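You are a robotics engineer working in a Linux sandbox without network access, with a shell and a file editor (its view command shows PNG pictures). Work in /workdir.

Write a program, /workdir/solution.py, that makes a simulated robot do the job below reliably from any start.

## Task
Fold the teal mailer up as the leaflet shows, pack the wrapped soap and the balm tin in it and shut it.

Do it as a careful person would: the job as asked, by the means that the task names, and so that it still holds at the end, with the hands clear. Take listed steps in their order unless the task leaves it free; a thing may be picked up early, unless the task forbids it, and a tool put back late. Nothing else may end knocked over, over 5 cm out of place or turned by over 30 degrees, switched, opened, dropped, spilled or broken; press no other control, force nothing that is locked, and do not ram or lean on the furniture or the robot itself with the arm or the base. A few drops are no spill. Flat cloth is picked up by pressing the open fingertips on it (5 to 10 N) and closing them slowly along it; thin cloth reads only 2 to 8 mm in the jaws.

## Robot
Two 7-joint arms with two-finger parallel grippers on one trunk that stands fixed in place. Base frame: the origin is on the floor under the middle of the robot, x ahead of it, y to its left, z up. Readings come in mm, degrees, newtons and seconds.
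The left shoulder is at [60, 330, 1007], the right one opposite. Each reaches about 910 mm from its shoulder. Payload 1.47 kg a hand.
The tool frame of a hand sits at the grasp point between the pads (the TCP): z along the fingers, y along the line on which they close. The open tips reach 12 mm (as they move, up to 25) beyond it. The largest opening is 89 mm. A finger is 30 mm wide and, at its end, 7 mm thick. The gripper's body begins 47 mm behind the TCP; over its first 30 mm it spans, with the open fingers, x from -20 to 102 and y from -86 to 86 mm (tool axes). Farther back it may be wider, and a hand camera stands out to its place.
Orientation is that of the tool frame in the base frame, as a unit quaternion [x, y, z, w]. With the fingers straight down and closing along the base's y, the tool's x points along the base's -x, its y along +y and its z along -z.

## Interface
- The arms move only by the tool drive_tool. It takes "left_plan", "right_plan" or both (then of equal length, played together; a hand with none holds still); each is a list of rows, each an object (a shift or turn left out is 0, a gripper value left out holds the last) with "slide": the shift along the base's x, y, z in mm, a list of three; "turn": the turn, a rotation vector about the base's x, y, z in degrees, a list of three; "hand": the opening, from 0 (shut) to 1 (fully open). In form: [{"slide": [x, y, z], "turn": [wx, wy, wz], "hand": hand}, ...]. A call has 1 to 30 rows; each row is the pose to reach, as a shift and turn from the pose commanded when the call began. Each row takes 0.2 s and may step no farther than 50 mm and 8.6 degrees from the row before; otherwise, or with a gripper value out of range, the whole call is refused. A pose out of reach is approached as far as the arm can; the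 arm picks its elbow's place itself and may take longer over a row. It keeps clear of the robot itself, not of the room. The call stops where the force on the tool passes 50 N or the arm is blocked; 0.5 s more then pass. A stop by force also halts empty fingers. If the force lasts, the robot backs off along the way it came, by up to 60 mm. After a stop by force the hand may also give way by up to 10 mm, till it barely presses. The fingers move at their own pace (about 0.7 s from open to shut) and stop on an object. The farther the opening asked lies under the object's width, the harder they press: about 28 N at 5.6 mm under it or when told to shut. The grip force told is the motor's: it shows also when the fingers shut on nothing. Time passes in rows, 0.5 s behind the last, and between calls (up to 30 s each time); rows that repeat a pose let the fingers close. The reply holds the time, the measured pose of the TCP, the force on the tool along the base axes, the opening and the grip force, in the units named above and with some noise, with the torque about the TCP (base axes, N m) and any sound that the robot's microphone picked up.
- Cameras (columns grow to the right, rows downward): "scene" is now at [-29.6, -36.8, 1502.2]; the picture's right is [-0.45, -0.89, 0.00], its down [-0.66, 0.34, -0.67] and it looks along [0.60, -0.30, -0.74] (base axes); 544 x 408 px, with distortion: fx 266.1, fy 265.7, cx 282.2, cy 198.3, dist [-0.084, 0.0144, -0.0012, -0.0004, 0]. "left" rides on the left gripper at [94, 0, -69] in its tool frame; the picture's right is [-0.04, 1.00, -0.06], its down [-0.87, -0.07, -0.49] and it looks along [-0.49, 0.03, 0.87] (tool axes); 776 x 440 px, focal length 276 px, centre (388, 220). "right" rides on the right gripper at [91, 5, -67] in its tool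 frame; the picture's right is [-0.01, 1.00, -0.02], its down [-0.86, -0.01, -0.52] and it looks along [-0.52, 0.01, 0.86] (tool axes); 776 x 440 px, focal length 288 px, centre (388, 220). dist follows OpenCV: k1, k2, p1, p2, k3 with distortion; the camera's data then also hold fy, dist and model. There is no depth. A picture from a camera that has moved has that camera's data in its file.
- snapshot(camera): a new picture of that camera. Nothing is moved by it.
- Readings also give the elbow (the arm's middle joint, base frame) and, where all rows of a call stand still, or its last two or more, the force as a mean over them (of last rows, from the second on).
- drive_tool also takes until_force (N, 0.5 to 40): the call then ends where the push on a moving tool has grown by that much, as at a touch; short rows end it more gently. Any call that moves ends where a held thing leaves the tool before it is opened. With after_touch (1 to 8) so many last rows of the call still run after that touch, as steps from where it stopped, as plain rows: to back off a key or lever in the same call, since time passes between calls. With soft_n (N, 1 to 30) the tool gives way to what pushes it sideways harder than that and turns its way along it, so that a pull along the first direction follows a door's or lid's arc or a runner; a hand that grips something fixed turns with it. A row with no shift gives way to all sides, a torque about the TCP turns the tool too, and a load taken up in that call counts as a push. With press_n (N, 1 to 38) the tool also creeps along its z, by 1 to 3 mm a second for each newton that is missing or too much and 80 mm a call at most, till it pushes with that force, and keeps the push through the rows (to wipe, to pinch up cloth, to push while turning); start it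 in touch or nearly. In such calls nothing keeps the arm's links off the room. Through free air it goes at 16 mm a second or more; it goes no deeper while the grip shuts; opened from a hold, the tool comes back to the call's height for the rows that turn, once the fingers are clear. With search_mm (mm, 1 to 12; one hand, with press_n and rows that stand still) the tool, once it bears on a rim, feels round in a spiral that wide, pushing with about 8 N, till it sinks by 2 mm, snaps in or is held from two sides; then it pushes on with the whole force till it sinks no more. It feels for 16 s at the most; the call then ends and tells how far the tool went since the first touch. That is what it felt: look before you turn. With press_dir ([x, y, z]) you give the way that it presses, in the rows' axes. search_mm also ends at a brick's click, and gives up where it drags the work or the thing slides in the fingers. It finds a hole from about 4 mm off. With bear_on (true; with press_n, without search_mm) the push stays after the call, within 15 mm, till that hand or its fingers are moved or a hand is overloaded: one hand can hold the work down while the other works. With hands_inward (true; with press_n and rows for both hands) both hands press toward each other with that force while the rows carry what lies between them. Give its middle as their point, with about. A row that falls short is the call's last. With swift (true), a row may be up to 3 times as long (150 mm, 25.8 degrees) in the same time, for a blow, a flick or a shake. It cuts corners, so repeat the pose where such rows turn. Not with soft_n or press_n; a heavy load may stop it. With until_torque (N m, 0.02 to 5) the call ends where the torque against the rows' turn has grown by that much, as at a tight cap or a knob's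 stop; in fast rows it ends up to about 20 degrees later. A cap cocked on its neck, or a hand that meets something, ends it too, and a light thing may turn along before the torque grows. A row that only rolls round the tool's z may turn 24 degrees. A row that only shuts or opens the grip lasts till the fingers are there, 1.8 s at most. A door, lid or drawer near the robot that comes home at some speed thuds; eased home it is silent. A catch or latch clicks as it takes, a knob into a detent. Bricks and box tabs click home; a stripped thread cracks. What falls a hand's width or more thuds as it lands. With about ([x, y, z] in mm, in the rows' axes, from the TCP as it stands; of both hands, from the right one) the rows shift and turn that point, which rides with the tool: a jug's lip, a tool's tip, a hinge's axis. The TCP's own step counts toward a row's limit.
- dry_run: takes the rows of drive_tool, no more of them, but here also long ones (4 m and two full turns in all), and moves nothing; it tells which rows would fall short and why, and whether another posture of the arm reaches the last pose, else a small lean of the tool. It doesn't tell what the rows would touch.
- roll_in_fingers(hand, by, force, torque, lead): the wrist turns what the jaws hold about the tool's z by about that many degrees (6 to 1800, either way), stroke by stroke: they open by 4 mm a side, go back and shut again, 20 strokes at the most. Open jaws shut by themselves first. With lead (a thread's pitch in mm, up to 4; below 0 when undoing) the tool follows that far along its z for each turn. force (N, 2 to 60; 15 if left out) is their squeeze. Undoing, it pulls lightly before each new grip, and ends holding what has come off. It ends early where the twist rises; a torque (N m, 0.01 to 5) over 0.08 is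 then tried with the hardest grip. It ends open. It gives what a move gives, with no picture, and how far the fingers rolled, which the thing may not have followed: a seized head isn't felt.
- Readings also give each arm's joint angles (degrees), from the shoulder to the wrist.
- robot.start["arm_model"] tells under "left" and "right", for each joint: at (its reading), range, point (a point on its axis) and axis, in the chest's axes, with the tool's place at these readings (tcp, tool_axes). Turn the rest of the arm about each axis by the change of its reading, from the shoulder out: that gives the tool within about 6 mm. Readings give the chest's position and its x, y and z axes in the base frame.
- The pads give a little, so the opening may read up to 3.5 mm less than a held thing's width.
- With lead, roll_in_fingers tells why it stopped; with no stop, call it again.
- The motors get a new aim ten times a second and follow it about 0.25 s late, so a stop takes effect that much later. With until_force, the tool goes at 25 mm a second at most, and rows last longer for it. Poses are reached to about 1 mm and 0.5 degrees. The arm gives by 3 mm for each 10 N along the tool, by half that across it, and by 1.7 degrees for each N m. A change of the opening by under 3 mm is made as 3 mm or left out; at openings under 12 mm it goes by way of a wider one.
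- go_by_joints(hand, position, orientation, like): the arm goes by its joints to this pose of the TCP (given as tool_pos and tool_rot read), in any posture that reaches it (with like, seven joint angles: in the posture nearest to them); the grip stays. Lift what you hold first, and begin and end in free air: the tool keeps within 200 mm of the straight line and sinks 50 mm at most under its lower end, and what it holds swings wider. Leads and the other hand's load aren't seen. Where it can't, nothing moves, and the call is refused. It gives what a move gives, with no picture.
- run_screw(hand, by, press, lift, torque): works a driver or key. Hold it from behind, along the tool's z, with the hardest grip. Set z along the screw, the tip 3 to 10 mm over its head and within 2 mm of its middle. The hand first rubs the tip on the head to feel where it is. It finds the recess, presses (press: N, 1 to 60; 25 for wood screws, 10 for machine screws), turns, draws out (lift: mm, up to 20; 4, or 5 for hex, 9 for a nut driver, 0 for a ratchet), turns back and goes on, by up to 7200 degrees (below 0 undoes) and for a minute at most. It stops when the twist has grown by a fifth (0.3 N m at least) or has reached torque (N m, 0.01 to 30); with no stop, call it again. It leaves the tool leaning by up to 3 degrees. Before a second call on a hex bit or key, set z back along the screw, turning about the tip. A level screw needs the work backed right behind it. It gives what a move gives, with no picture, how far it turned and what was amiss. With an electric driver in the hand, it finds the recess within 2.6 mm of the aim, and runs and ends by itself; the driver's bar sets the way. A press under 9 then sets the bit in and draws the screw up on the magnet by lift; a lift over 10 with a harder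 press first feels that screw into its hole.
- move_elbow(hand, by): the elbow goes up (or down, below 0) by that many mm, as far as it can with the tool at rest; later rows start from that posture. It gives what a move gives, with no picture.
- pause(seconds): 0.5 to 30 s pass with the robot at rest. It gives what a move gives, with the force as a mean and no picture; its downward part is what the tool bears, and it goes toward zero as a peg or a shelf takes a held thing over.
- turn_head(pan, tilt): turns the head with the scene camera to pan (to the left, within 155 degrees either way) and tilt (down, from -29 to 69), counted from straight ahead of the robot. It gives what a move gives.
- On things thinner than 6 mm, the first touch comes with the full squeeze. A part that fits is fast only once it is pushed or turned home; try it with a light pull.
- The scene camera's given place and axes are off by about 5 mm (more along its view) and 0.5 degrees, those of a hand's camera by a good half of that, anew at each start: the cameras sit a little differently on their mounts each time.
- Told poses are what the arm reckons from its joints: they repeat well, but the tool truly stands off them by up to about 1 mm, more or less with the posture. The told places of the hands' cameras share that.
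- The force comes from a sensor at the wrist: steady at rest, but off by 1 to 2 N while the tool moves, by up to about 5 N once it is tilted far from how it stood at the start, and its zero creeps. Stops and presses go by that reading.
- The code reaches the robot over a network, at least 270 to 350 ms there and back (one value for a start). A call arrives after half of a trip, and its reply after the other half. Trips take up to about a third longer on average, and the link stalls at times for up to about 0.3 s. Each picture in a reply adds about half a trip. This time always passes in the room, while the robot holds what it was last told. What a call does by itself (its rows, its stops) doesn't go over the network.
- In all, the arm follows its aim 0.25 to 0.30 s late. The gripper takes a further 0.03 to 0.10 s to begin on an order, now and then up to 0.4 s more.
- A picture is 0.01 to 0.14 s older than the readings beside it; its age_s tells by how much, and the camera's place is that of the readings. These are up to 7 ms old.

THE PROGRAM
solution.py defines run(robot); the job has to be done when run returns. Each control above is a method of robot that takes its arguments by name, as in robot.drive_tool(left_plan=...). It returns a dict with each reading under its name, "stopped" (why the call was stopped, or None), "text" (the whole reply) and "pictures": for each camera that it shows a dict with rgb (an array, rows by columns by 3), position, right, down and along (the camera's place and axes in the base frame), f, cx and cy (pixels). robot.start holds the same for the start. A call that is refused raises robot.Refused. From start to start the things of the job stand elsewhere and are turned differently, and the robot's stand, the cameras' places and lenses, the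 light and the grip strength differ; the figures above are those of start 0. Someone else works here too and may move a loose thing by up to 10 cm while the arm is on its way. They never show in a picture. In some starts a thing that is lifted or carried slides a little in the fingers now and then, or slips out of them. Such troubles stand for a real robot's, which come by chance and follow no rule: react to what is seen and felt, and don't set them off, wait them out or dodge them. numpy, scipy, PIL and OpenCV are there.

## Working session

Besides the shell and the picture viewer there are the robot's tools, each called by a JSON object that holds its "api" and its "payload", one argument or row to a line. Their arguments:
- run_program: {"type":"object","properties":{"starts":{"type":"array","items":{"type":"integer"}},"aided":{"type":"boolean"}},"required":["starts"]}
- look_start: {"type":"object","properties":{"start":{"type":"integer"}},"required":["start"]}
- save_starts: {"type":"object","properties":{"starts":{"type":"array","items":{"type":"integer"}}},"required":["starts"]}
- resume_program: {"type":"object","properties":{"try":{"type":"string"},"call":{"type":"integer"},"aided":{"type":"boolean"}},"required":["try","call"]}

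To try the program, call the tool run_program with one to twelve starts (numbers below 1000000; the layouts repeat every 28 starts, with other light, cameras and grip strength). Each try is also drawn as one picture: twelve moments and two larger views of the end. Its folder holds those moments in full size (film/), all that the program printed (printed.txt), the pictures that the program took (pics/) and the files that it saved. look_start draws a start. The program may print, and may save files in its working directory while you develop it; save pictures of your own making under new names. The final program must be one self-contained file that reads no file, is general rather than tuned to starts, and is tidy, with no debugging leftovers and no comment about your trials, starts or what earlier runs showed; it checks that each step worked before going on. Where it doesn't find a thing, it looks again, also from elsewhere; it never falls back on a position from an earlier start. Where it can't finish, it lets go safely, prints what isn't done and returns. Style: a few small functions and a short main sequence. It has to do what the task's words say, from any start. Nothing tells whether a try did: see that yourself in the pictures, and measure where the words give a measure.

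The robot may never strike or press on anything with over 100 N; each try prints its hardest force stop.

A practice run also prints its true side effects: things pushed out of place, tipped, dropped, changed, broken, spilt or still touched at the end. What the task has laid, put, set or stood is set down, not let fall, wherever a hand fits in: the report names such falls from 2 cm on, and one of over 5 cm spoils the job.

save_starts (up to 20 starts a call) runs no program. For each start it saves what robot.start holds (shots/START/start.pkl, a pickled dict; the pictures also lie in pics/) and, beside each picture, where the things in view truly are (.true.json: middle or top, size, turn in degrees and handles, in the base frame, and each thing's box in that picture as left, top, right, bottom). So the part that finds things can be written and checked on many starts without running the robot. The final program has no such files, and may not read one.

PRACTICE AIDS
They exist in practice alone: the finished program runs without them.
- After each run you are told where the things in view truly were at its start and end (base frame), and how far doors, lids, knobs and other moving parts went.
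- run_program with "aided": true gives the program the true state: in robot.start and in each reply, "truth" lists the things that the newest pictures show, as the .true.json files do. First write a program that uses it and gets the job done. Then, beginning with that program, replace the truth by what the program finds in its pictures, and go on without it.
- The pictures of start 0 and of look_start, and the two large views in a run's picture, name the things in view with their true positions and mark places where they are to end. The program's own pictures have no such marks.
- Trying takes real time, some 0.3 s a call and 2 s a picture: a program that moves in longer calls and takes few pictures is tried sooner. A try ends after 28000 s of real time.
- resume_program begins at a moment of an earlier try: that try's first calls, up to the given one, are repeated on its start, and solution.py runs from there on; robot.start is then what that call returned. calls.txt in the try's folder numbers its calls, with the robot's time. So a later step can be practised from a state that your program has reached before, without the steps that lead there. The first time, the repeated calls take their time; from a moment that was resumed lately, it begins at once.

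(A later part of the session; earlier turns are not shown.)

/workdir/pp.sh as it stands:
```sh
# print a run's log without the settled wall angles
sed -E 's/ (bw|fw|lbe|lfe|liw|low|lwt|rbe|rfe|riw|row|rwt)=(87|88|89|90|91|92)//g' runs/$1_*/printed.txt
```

View /tmp/lay.png

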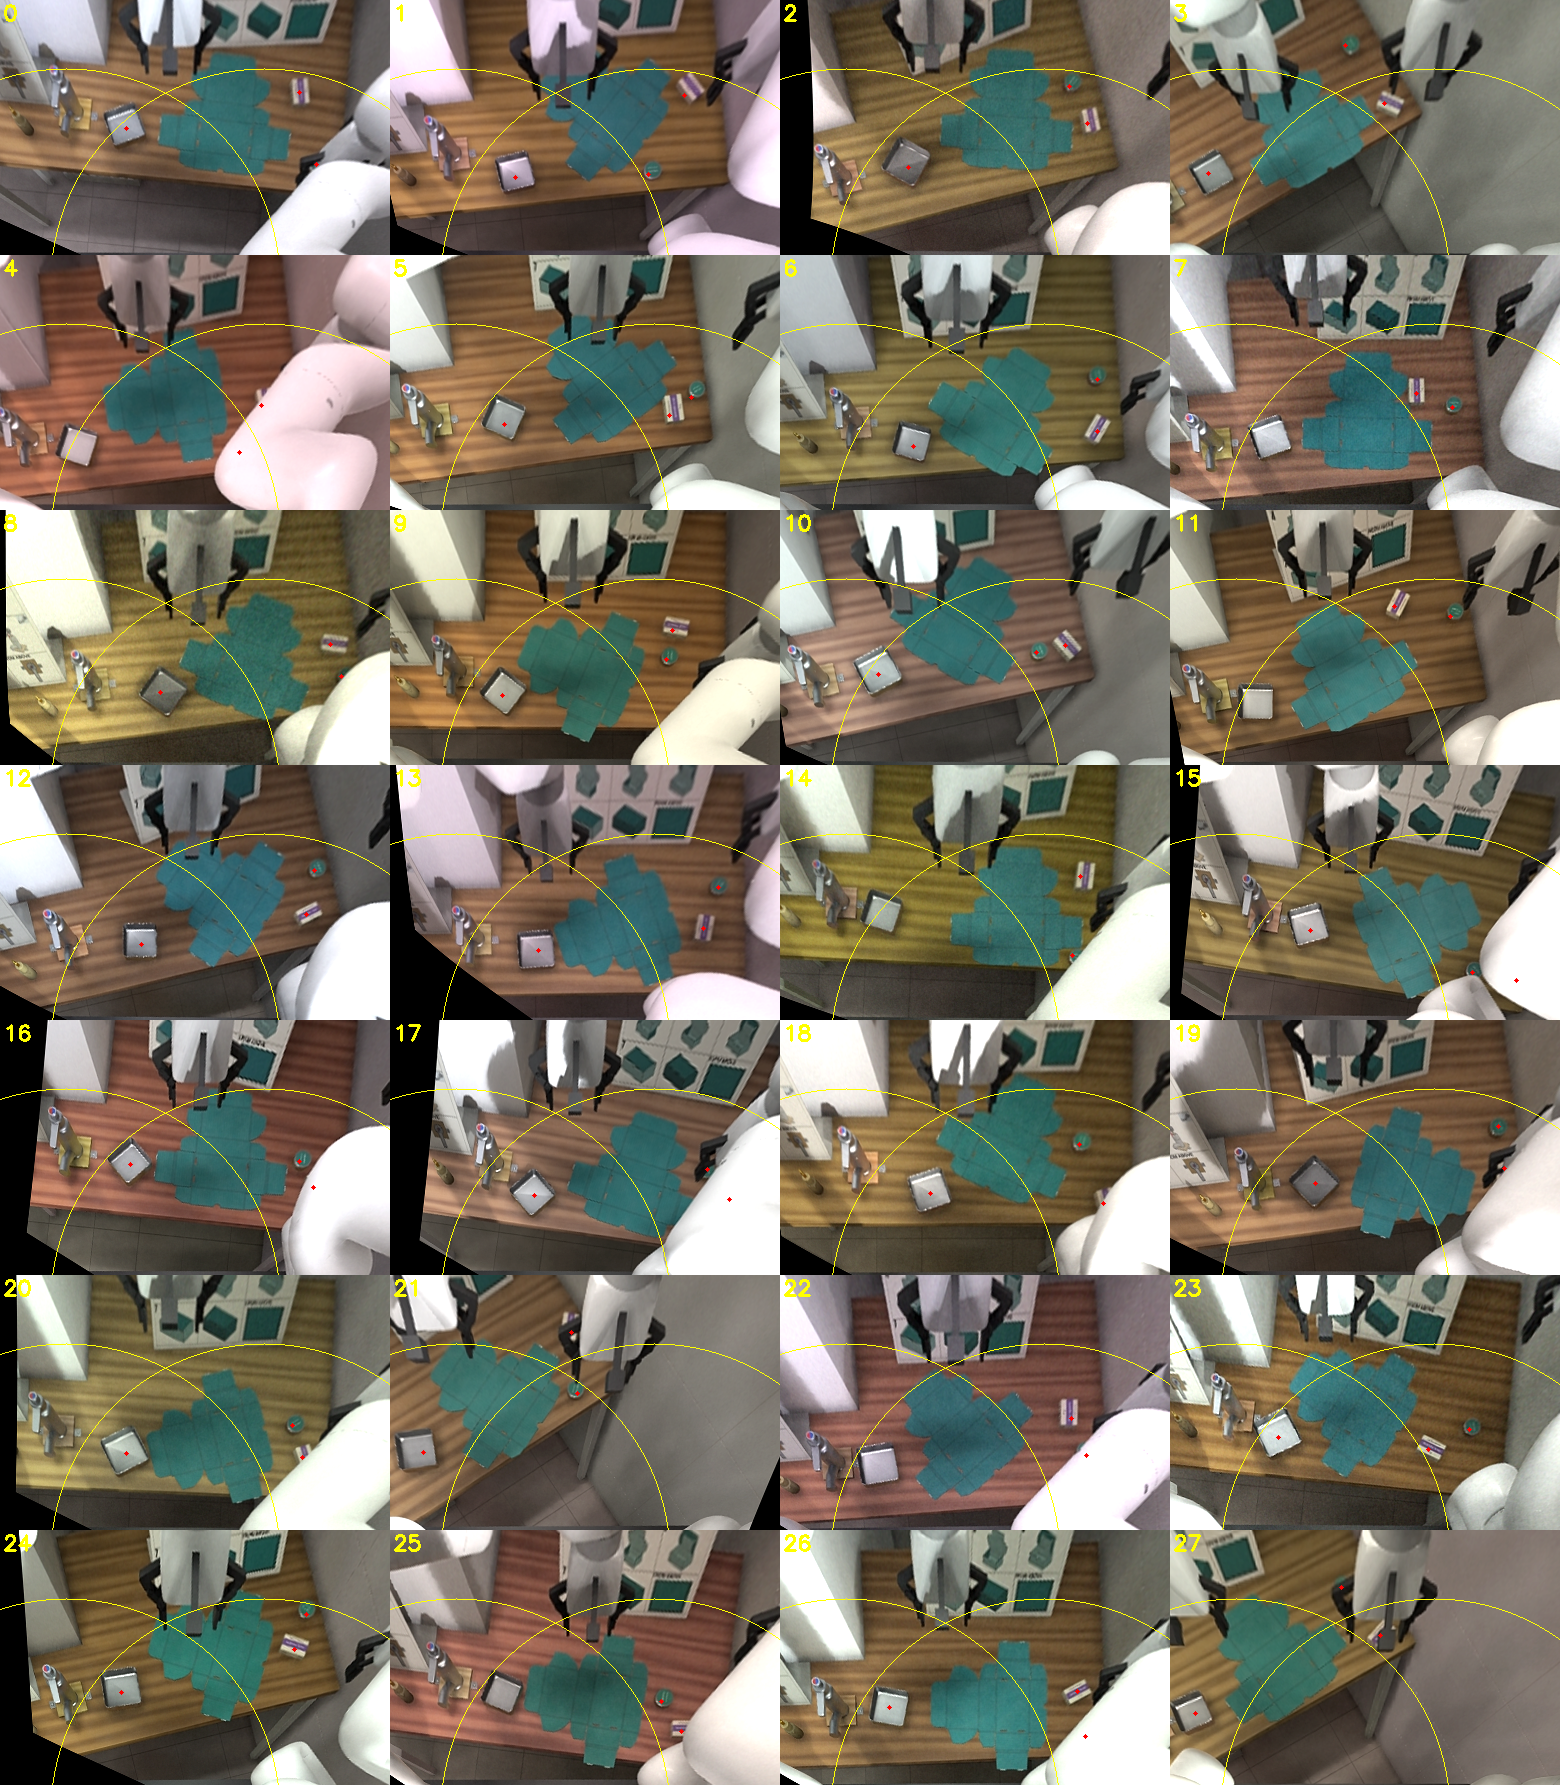

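```bash
cd /workdir && for n in 034 036 040 042 047 048 ; do echo "== $n"; sed -n '/^def run/,$p' runs/${n}_start16/solution.py; sh pp.sh $n | cut -c1-150 | head -75; done
```

```text
== 034
def run(robot):
    b=Bot(robot); b.look(); back(b)
110.0 look fw=82 M[491,-185,734] -97 t0
119.5 slide r[105.1,225.8,-0.4] F[0.7,8.3,2.2] o0 fw=82 M[490,-185,734] -97 t0
123.0 pry r[105.9,217.7,42.7] F[1.3,7.0,0.9] o0 bw=10 fw=82 l=9 rlw=6 M[489,-184,734] -98 t0
126.4 pry r[105.9,198.4,83.5] F[1.0,6.3,1.7] o0 bw=21 fw=82 l=16 rlw=7 M[489,-184,734] -98 t0
133.0 let go bw=5 fw=82 l=2 rlw=1 M[489,-184,734] -98 t0
139.5 swing r[104.2,180.7,102.9] F[0.7,2.4,-0.6] o0 bw=34 fw=82 l=15 rlw=3 M[489,-184,734] -98 t0
143.6 swing r[103.6,78.5,148.4] F[0.6,1.9,-0.6] o0 bw=78 fw=82 l=14 rlw=5 M[489,-184,734] -98 t0
150.5 rel r[104.2,239.0,84.9] F[0.6,1.0,0.1] o0 bw=38 fw=82 l=5 rlw=1 M[489,-185,734] -98 t0
152.9 released l[41.0,17.5,6.6] F[-0.6,1.0,2.6] o0 bw=37 fw=82 l=4 rlw=1 M[484,-179,734] -98 t0
164.5 hold l[183.8,1.7,5.9] F[1.7,-1.9,35.2] o0 fw=82 l=4 rlw=1 M[485,-180,734] -98 t0
164.5 look fw=82 l=4 rlw=1 M[485,-180,734] -98 t0
172.4 swing r[102.7,67.7,116.4] F[0.5,2.0,-0.3] o0 bw=84 l=10 rlw=5 tf=1 M[481,-179,736] -99 t1
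175.9 swing r[102.7,-2.3,95.1] F[0.5,1.2,0.5] o0 l=10 rlw=5 M[481,-179,734] -99 t0
177.3 swing r[103.2,-10.6,89.7] F[1.2,0.7,0.2] o0 l=10 rlw=5 M[481,-179,734] -99 t0
178.8 swing r[102.7,-18.3,82.3] F[0.2,1.2,0.2] o0 l=10 rlw=5 M[481,-179,734] -99 t0
180.2 swing r[102.8,-25.3,75.0] F[1.1,1.7,1.4] o0 l=11 rlw=6 M[481,-179,734] -99 t0
181.6 swing r[103.2,-31.6,66.5] F[2.0,2.4,1.4] o0 lbe=-3 l=15 rbe=-3 rlw=9 M[481,-179,734] -99 t0
190.4 held r[102.9,-32.1,66.3] F[1.8,1.4,1.8] o0 lbe=-5 l=14 rbe=-5 rlw=9 M[481,-179,734] -99 t0
193.7 rel r[103.2,145.6,95.6] F[0.8,0.0,0.2] o0 bw=81 l=5 rlw=2 tf=1 M[481,-179,734] -99 t0
193.7 look bw=81 l=5 rlw=2 tf=1 M[481,-179,734] -99 t0
== 036
def run(robot):
    b=Bot(robot); b.look(); b.snap('right')
    ear(b,1,1); ear(b,1,-1); b.snap('right'); b.look()
    side(b,1); b.snap('right'); b.look()
214.0 look bw=79 fw=82 l=5 rlw=2 M[478,-177,734] -98 t0
217.6 behind r[136.3,89.8,23.8] F[0.5,0.7,-0.1] o0 q[-7,17,2,137,94,25,19] bw=79 fw=82 l=5 rlw=2 M[478,-177,734] -98 t0
220.8 90 r[104.3,25.7,23.5] F[2.0,0.4,0.7] o0 fw=82 l=5 rlw=2 M[478,-177,734] -98 t0
222.8 80 r[79.4,26.2,24.1] F[1.8,0.3,0.5] o0 bw=82 fw=82 l=5 rbe=130 rlw=2 M[478,-177,734] -98 t0
224.2 75 r[75.1,29.3,24.1] F[1.3,0.2,0.3] o0 bw=78 fw=82 rbe=136 rlw=2 M[478,-177,734] -98 t0
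230.0 held r[75.1,29.2,24.1] F[1.1,-0.2,0.6] o0 bw=78 fw=82 rbe=136 rlw=2 M[478,-177,734] -98 t0
232.5 rel r[174.7,9.3,69.5] F[0.8,0.5,-0.5] o0 bw=77 fw=82 rbe=80 rlw=2 M[478,-177,734] -98 t0
235.9 behind r[136.6,-89.9,25.2] F[0.9,0.2,-0.1] o0 q[-11,-7,11,161,36,28,66] bw=77 fw=82 l=5 rbe=80 M[478,-177,734] -98 t0
239.1 90 r[104.6,-25.6,23.1] F[1.9,-0.3,0.1] o0 bw=77 rbe=80 rlw=2 M[478,-177,734] -98 t0
241.2 80 r[79.7,-25.0,23.1] F[1.6,0.7,0.5] o0 bw=77 fw=83 rbe=80 rfe=132 rlw=2 M[478,-177,734] -98 t0
242.4 75 r[74.6,-28.7,23.6] F[1.5,0.6,0.0] o0 bw=77 fw=80 l=5 rbe=80 rfe=140 M[478,-177,734] -98 t0
248.2 held r[74.7,-28.4,23.8] F[1.5,0.9,0.1] o0 bw=77 fw=80 l=5 rbe=80 rfe=139 M[478,-177,734] -98 t0
251.4 rel r[174.1,-9.6,69.3] F[0.6,0.6,0.1] o0 bw=77 fw=79 rbe=80 rfe=81 rlw=2 M[478,-177,734] -98 t0
251.4 look bw=77 fw=79 rbe=80 rfe=81 rlw=2 M[478,-177,734] -98 t0
261.9 slide r[231.3,0.2,-0.3] F[9.1,0.1,1.9] o0 bw=77 fw=79 l=5 rbe=80 rfe=81 M[478,-177,734] -98 t0
265.3 pry r[224.3,0.4,34.8] F[6.2,-0.0,0.9] o0 bw=77 fw=79 l=5 rbe=80 rfe=81 riw=11 row=6 rwt=12 M[478,-177,734] -98 t0
268.7 pry r[206.1,0.5,66.8] F[0.8,0.0,0.0] o0 bw=77 fw=79 l=5 rbe=80 rlw=2 M[478,-177,734] -98 t0
274.9 let go bw=77 fw=79 l=5 rbe=80 rfe=81 M[478,-177,734] -98 t0
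280.6 swing r[194.2,0.5,82.1] F[3.4,0.8,1.2] o0 bw=77 fw=79 l=5 rbe=80 riw=14 rlw=2 row=29 rwt=18 M[478,-177,734] -98 t0
283.5 swing r[150.8,0.2,110.4] F[2.2,0.6,0.3] o0 bw=77 fw=79 rbe=80 rfe=81 riw=10 rlw=1 row=58 rwt=15 M[478,-177,734] -98 t0
285.3 swing r[130.4,-0.2,112.8] F[1.6,0.7,0.3] o0 bw=76 fw=79 rbe=83 rfe=84 riw=8 rlw=1 row=70 rwt=13 M[478,-177,734] -98 t0
287.1 swing r[109.0,-0.0,111.6] F[1.5,0.3,0.3] o0 bw=76 fw=79 riw=7 rlw=1 row=82 rwt=12 M[478,-177,734] -98 t0
288.9 swing r[90.4,-0.5,107.0] F[2.4,-0.1,-0.1] o0 bw=76 fw=79 riw=8 rlw=1 rwt=14 M[478,-177,734] -98 t0
290.8 swing r[73.3,0.3,100.0] F[3.2,1.0,0.6] o0 bw=76 fw=78 l=5 rbe=104 rfe=107 riw=13 rlw=1 row=94 rwt=25 M[478,-177,734] -98 t0
294.6 held r[73.5,0.2,100.0] F[2.3,1.5,1.2] o0 bw=76 fw=78 l=5 rbe=103 rfe=106 riw=13 rlw=1 row=93 rwt=25 M[478,-177,734] -98 t0
297.2 rel r[245.1,0.4,85.2] F[0.9,0.5,-0.5] o0 bw=76 fw=78 l=5 rbe=80 rfe=81 riw=1 row=51 rwt=11 M[478,-177,734] -98 t0
297.2 look bw=76 fw=78 l=5 rbe=80 rfe=81 riw=1 row=51 rwt=11 M[478,-177,734] -98 t0
== 040
def run(robot):
    b=Bot(robot); b.look()
    b.release(-1); b.look()
    spin(b,-1,0); spin(b,1,270)
    b.hold(1,(35,-5,3),270,(15,-5)); b.look()
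    b.go(-1,b.W(-1,(190,60,110),0))
    ear(b,-1,1); ear(b,-1,-1); b.look()
    side(b,-1); b.look()
    spin(b,-1,270); b.look()
    hold_ears(b,-1); b.snap('left'); b.snap('right'); b.look()
297.2 look bw=76 fw=78 l=5 rbe=80 rfe=81 riw=1 rwt=11 M[478,-177,734] -98 t0
300.1 released l[37.4,-5.9,5.3] F[-0.0,-0.3,1.8] o0 bw=76 fw=78 l=5 rbe=79 rfe=81 riw=1 rwt=11 M[473,-173,734] -98 t0
301.7 look bw=76 fw=78 l=5 riw=1 rlw=1 row=51 rwt=11 tf=1 M[473,-173,734] -98 t0
335.0 hold r[35.0,-4.3,2.8] F[0.4,-0.6,34.0] o0 bw=76 fw=83 l=5 rbe=79 rfe=81 riw=1 rlw=1 row=50 rwt=11 tf=1 M[472,-172,734] -99 t0
335.0 look bw=76 fw=83 l=5 rbe=79 rfe=81 riw=1 rlw=1 row=50 rwt=11 tf=1 M[472,-172,734] -99 t0
340.9 behind l[137.2,90.2,23.7] F[-0.2,0.0,0.3] o0 q[13,40,30,109,74,-3,52] bw=76 fw=83 lbe=2 rbe=79 rfe=81 riw=1 row=50 rwt=11 M[472,-172,734] -99 t0
344.1 90 l[104.7,24.6,24.4] F[0.7,-0.0,0.3] o0 fw=83 rbe=85 rfe=81 row=49 rwt=11 M[472,-172,734] -99 t0
347.0 80 l[79.1,25.6,24.9] F[0.4,-0.1,0.6] o0 bw=80 fw=83 lbe=128 rbe=80 rfe=81 row=49 rwt=11 M[472,-172,734] -99 t0
348.2 75 l[74.6,28.0,24.8] F[0.8,0.1,-0.4] o0 bw=77 fw=83 lbe=134 rbe=80 rfe=81 row=49 rwt=11 M[472,-172,734] -99 t0
354.0 held l[73.9,28.1,25.1] F[0.0,-0.6,0.6] o0 bw=77 fw=82 lbe=134 rbe=80 rfe=81 row=49 rwt=11 M[472,-172,734] -99 t0
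356.4 rel l[175.0,9.4,70.3] F[-0.0,-0.2,0.3] o0 bw=76 fw=82 lbe=78 rbe=80 rfe=81 row=49 rwt=11 M[472,-172,734] -99 t0
359.1 behind l[135.7,-90.3,23.6] F[-0.5,0.1,0.4] o0 q[28,19,15,131,19,24,105] bw=76 fw=82 l=5 rbe=80 rfe=81 riw=1 row=49 rwt=11 M[472,-172,734] -99 t0
362.5 90 l[104.3,-25.9,25.2] F[1.4,0.3,0.6] o0 bw=76 lbe=78 rbe=80 rfe=84 riw=1 row=49 rwt=11 M[472,-172,734] -99 t0
364.5 80 l[79.4,-26.0,25.3] F[0.5,0.7,0.4] o0 bw=76 fw=82 lbe=78 lfe=133 rbe=80 rfe=81 riw=1 row=49 rwt=11 M[472,-172,734] -99 t0
365.7 75 l[74.3,-29.5,24.9] F[0.4,0.7,0.3] o0 bw=76 fw=80 lbe=78 lfe=141 rbe=80 rfe=81 riw=1 row=49 rwt=11 M[472,-172,734] -99 t0
371.5 held l[74.4,-29.5,25.0] F[0.5,0.5,0.5] o0 bw=76 fw=80 lbe=78 lfe=140 rbe=80 rfe=81 riw=1 row=49 rwt=11 M[472,-173,734] -99 t0
374.0 rel l[174.3,-10.3,70.9] F[-0.5,0.2,0.4] o0 bw=76 fw=79 lbe=78 lfe=82 rbe=80 rfe=81 riw=1 row=49 rwt=11 M[472,-173,734] -99 t0
374.0 look bw=76 fw=79 lbe=78 lfe=82 rbe=80 rfe=81 riw=1 row=49 rwt=11 M[472,-173,734] -99 t0
   ! stopped in row 8 (left hand): the force on the tool passed its limit at 56 N (the readings are from after the stop); the commanded pose is now th
377.8 EXIT l[237.6,-0.4,27.0] F[0.4,0.0,2.6] o0 q[29,25,2,116,-2,39,113] bw=76 fw=79 l=5 rbe=80 rfe=81 riw=1 row=49 rwt=11 M[472,-172,734] -99 t0
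== 042
def run(robot):
    b=Bot(robot); b.look(); b.v[-1][6]=0
    k=-1
    b.go(k,*[b.v[k]]*8,press_n=1,press_dir=[0,0,-1],soft_n=1,tag='released')
    p=b.tip(k); b.yaw=-112; b.o[0]+=15
    b.move({k:[b.W(k,p,270)],1:[b.W(1,(120,0,140),270)]},step=4,deg=2,tag='turned')
    b.go(k,*[b.v[k]]*8,press_n=25,press_dir=[0,0,-1],bear_on=True,soft_n=2)
    b.go(k,*[b.v[k]]*3,press_n=25,press_dir=[0,0,-1],bear_on=True,tag='hold'); b.look()
    b.verbose=True; b.say('',[1,-1]); b.verbose=False
    roll(b,1); b.snap('right'); b.look()
407.3 look l=2 riw=1 rlw=1 rwt=11 M[468,-172,734] -99 t0
410.4 released l[92.5,-2.3,5.4] F[-0.2,0.3,1.0] o3 l=1 riw=1 rlw=1 rwt=11 M[465,-169,734] -99 t0
413.0 turned l[92.6,-2.2,5.3] F[-0.4,0.3,0.6] o3 r[120.1,0.2,140.0] F[0.3,0.3,-0.6] o0 l=1 riw=1 rlw=1 rwt=11 M[481,-169,734] -112 t0
416.9 hold l[90.5,1.7,4.5] F[1.3,-1.7,26.0] o3 riw=1 rlw=1 rwt=11 tf=1 M[483,-172,734] -112 t0
416.9 look riw=1 rlw=1 rwt=11 tf=1 M[483,-172,734] -112 t0
416.9  r[120.2,-0.3,140.0] F[0.7,0.4,-0.5] o0 q[67,-22,-58,141,-23,54,-133] l[90.5,1.7,4.5] F[1.3,-1.7,26.0] o3 q[11,53,42,88,-40,55,-137] riw=1 rlw=1
   ! the right forearm leant on something, up to 19 N | stopped in row 3 (right hand): the arm was blocked; the commanded pose is now the measured one
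420.5 EXIT r[145.6,-0.5,123.9] F[0.9,0.8,-0.4] o0 q[60,-21,-56,144,-23,50,-137] riw=1 rlw=1 row=47 rwt=11 M[483,-172,734] -112 t0
== 047
def run(robot):
    b=Bot(robot); b.look(); b.v[-1][6]=0; b.snap('right')
    seat(b,1); hold_wall(b,1)
    b.go(-1,*[b.W(-1,(92,0,8),270,(0,0),22)]*4,b.W(-1,(92,0,110),270,(0,0),22)); b.look()
    b.o[1]-=25; b.go(1,b.W(1,(89.5,0,12),270),step=5,tag='moved')
    spin(b,-1,0); b.look()
    side(b,-1); b.look()
    spin(b,-1,270); b.look(); b.snap('left')
    roll(b,-1); seat(b,-1); b.look()
464.5 look l=3 riw=101 rwt=78 M[479,-166,735] -112 t0
   ! heard: click, click
469.8 touch r[86.6,0.0,62.6] F[0.6,0.4,0.0] o0 riw=98 rwt=81 M[479,-166,735] -112 t0
471.8 seat 8 r[85.6,0.6,62.3] F[1.5,-2.6,8.3] o0 riw=98 rwt=81 M[479,-166,735] -112 t0
473.8 seat 16 r[84.9,1.0,60.8] F[1.8,-5.3,15.7] o0 M[480,-166,735] -112 t0
479.2 gripped r[89.6,-0.2,11.9] F[2.6,1.0,-0.3] o9 M[480,-166,735] -112 t0
481.8 look lbe=78 lfe=82 l=3 M[479,-165,734] -112 t0
484.1 moved r[89.4,-0.6,12.1] F[0.4,0.4,-0.4] o9 lbe=78 lfe=82 l=3 M[479,-189,734] -112 t0
joints -1 [42.0, 30.0, -2.0, 83.0, 1.0, 67.0, 108.0] 0.0 [40.0, 31.0, 0.0, 82.0, 0.0, 67.0, 108.0] None
493.1 look lbe=78 lfe=82 l=4 tf=-1 M[479,-189,734] -112 t0
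502.8 slide l[230.0,0.4,0.0] F[4.1,-1.4,3.4] o0 lbe=78 l=4 M[479,-190,734] -112 t0
504.2 slide l[229.8,0.7,0.1] F[5.7,-0.7,3.4] o0 lbe=78 l=4 M[478,-190,734] -112 t0
507.7 pry l[226.2,0.6,25.9] F[4.4,0.0,1.0] o0 lbe=78 liw=6 low=6 lwt=7 l=4 M[478,-191,734] -112 t0
511.1 pry l[215.9,-0.3,52.1] F[3.7,0.4,1.5] o0 lbe=78 liw=12 low=13 lwt=13 l=4 M[478,-190,734] -112 t0
516.9 let go lbe=78 l=4 M[479,-189,734] -112 t0
523.6 swing l[193.5,-0.0,80.7] F[0.2,0.1,0.4] o0 lbe=78 lfe=82 M[479,-189,734] -112 t0
526.5 swing l[149.2,-0.0,109.7] F[-0.0,0.4,0.3] o0 lbe=78 lfe=82 l=4 M[479,-189,734] -112 t0
528.3 swing l[128.2,-0.7,112.8] F[-0.3,0.1,0.6] o0 lbe=78 lfe=82 l=4 M[479,-189,734] -112 t0
530.1 swing l[107.5,-0.4,111.0] F[0.1,0.4,0.3] o0 lbe=78 lfe=82 l=4 tf=-1 M[479,-189,734] -112 t0
532.0 swing l[89.1,-0.1,106.6] F[-0.0,0.4,0.1] o0 lbe=78 lfe=82 l=4 tf=-1 M[479,-189,734] -112 t0
533.8 swing l[72.8,0.3,99.2] F[-0.1,0.4,0.3] o0 lbe=78 lfe=82 l=4 tf=-1 M[479,-189,734] -112 t0
537.6 held l[72.7,0.2,99.2] F[-0.0,0.4,0.2] o0 lbe=78 lfe=82 l=4 tf=-1 M[479,-189,734] -112 t0
540.2 rel l[243.2,-0.6,83.9] F[-0.1,0.5,0.2] o0 l=4 M[479,-189,734] -112 t0
540.2 look l=4 M[479,-189,734] -112 t0
joints -1 [39.0, 30.0, 2.0, 83.0, -1.0, 67.0, -161.0] 0.0 [39.0, 30.0, 2.0, 83.0, -1.0, 67.0, -161.0] None
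550.0 look lbe=78 lfe=82 l=4 tf=-1 M[479,-189,734] -112 t0
553.8  l[185.1,-0.1,89.4] F[-0.2,0.5,0.5] o0 q[34,32,2,94,-1,55,-166] lbe=78 M[479,-189,734] -112 t0
556.9 up l[124.0,-0.1,108.0] F[-0.3,0.0,0.5] o45 lbe=78 lfe=82 l=4 M[479,-189,734] -112 t0
559.8 45 l[92.9,0.3,94.0] F[0.8,0.3,0.9] o45 lbe=78 lfe=82 l=4 M[479,-189,735] -112 t0
562.4 90 l[82.6,4.3,68.7] F[7.8,0.4,5.4] o45 lbe=78 lfe=82 l=4 M[480,-192,737] -113 t1
563.8 105 l[81.5,8.8,63.7] F[13.3,0.4,12.4] o48 lbe=78 lfe=82 l=3 M[480,-193,735] -113 t0
565.3 120 l[81.3,12.5,61.0] F[13.0,0.0,20.3] o45 lbe=78 lfe=82 l=3 M[480,-194,734] -114 t0
566.7 135 l[81.4,15.3,58.6] F[11.6,0.2,27.3] o38 lbe=78 lfe=82 l=3 M[480,-194,734] -114 t0
568.1 150 l[81.0,1.1,28.9] F[0.2,0.1,0.4] o32 lbe=84 lfe=84 M[479,-189,734] -112 t0
570.3 low l[81.2,0.3,9.5] F[0.1,0.5,0.3] o32 lbe=84 lfe=84 M[479,-189,734] -112 t0
572.4 pinch l[89.1,0.2,9.1] F[0.9,-0.1,0.3] o3 M[479,-189,734] -112 t0
574.0 ease l[89.1,0.2,8.7] F[-0.3,0.1,0.6] o13 lbe=86 lfe=86 M[479,-189,734] -112 t0
576.2 up l[88.8,-0.8,74.9] F[-0.6,-0.2,0.3] o24 lbe=78 lfe=82 l=2 M[479,-189,734] -112 t0
581.5 touch l[86.9,0.3,55.2] F[-0.2,0.3,0.9] o0 lbe=78 lfe=82 M[479,-189,734] -112 t0
583.6 seat 8 l[86.8,-0.3,36.2] F[-0.2,0.4,0.2] o0 lbe=78 lfe=82 M[479,-189,734] -112 t0
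585.6 seat 16 l[86.0,2.1,33.4] F[2.0,-4.4,14.0] o0 lbe=78 lfe=82 M[480,-190,734] -112 t0
586.8 look lbe=78 lfe=82 l=2 M[479,-189,735] -112 t0
== 048
def run(robot):
    b=Bot(robot); b.look(); b.v[1][6]=0; b.snap('right')
    side(b,-1); b.look()
    spin(b,-1,270); b.look(); b.snap('left')
    roll(b,-1); seat(b,-1); b.look()
493.4 look lbe=78 lfe=82 l=4 tf=-1 M[479,-189,734] -112 t0
496.5 box up r[90.6,-0.2,55.7] F[0.9,0.5,-1.3] o9 lbe=78 lfe=82 l=4 tf=-1 M[479,-189,778] -112 t0
502.1 push l[229.7,0.5,32.8] F[3.0,0.7,0.3] o0 lbe=78 l=4 M[478,-190,777] -112 t1
504.1 swing l[227.3,1.1,57.5] F[2.8,0.8,0.4] o0 lbe=78 lfe=82 liw=5 low=7 lwt=5 l=4 M[478,-190,777] -112 t0
506.2 swing l[218.4,1.1,81.1] F[3.1,0.5,1.0] o0 lbe=78 lfe=82 liw=10 low=13 lwt=11 l=4 M[478,-190,777] -112 t1
508.2 swing l[206.2,1.0,102.5] F[2.5,0.4,0.9] o0 lbe=78 lfe=82 liw=13 low=22 lwt=14 M[478,-190,777] -112 t1
510.2 swing l[186.8,0.6,120.7] F[1.4,0.7,0.4] o0 lbe=79 lfe=83 liw=14 low=26 lwt=29 M[479,-189,778] -112 t0
513.3 swing l[148.4,0.9,140.9] F[1.6,0.8,1.0] o0 lbe=84 lfe=86 liw=12 low=46 lwt=36 M[479,-189,777] -112 t0
516.9 swing l[108.9,0.9,145.2] F[0.6,0.5,1.3] o0 liw=9 low=72 lwt=33 M[479,-189,777] -112 t1
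518.8 swing l[88.7,0.6,143.0] F[0.5,0.4,1.4] o0 liw=8 low=86 lwt=30 l=4 M[479,-189,777] -112 t1
520.4 swing l[72.5,0.6,139.3] F[1.7,0.7,1.1] o0 liw=11 lwt=37 l=4 M[479,-189,778] -112 t0
524.2 held l[72.7,0.6,139.5] F[1.2,0.3,1.3] o0 liw=10 lwt=37 l=4 M[479,-189,778] -112 t0
527.0 rel l[238.7,-0.1,119.6] F[-0.1,0.5,0.0] o0 lbe=84 liw=1 low=49 lwt=19 l=4 M[479,-189,778] -112 t0
529.1 box down r[89.7,0.4,11.9] F[1.2,0.3,3.3] o9 liw=1 low=49 lwt=19 l=4 M[480,-189,734] -112 t0
529.1 look liw=1 low=49 lwt=19 l=4 M[479,-189,734] -112 t0
joints -1 [39.0, 30.0, 2.0, 83.0, -1.0, 67.0, -161.0] 0.0 [38.0, 30.0, 4.0, 83.0, -2.0, 67.0, -160.0] None
538.8 look lbe=84 liw=1 lwt=19 l=4 tf=-1 M[479,-189,734] -112 t0
542.6  l[185.4,-0.8,90.1] F[-0.1,0.7,0.7] o0 q[34,32,2,94,-1,55,-166] liw=1 low=48 lwt=19 M[479,-189,734] -112 t0
545.6 up l[124.7,0.2,107.9] F[0.2,0.7,0.1] o46 liw=3 low=81 lwt=23 M[479,-189,735] -112 t0
548.4 45 l[93.4,0.2,94.6] F[1.5,0.7,1.5] o45 liw=9 lwt=35 M[479,-189,735] -112 t0
551.1 90 l[83.0,5.1,71.6] F[8.9,1.2,8.6] o46 liw=11 lwt=68 M[480,-192,736] -113 t1
552.5 105 l[81.3,7.9,64.0] F[13.8,-0.5,13.0] o49 liw=10 lwt=78 M[481,-194,735] -114 t0
554.0 120 l[80.9,11.2,61.1] F[13.4,-1.0,21.1] o46 liw=10 lwt=84 M[481,-194,734] -114 t0
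555.6 135 l[76.1,-0.2,34.6] F[-1.5,0.2,0.7] o40 liw=30 lwt=99 M[480,-188,734] -112 t0
556.8 150 l[80.5,1.3,29.4] F[-1.0,0.2,2.9] o30 liw=46 lwt=99 M[480,-189,734] -112 t0
559.1 low l[81.7,0.0,9.5] F[-1.4,0.8,2.3] o30 liw=60 lwt=99 M[479,-189,734] -112 t0
561.1 pinch l[89.9,0.6,10.5] F[0.9,-0.7,4.2] o9 liw=108 lwt=72 M[480,-189,734] -112 t0
562.5 ease l[89.4,0.4,8.5] F[0.2,0.0,0.5] o12 liw=100 lwt=79 M[479,-189,734] -112 t0
564.8 up l[89.1,-0.2,75.2] F[-0.2,0.2,0.1] o24 liw=99 lwt=80 M[479,-189,734] -112 t0
   ! heard: click, click
569.0 touch l[86.5,-0.2,63.1] F[-0.1,0.0,1.4] o0 liw=99 lwt=80 M[479,-189,734] -112 t0
571.0 seat 8 l[85.5,0.8,62.5] F[0.6,-1.9,7.2] o0 liw=99 lwt=80 M[480,-189,734] -112 t0
573.1 seat 16 l[85.0,1.7,61.1] F[1.7,-5.1,16.3] o0 lwt=93 M[480,-189,734] -112 t0
574.1 look M[479,-188,735] -112 t0
```

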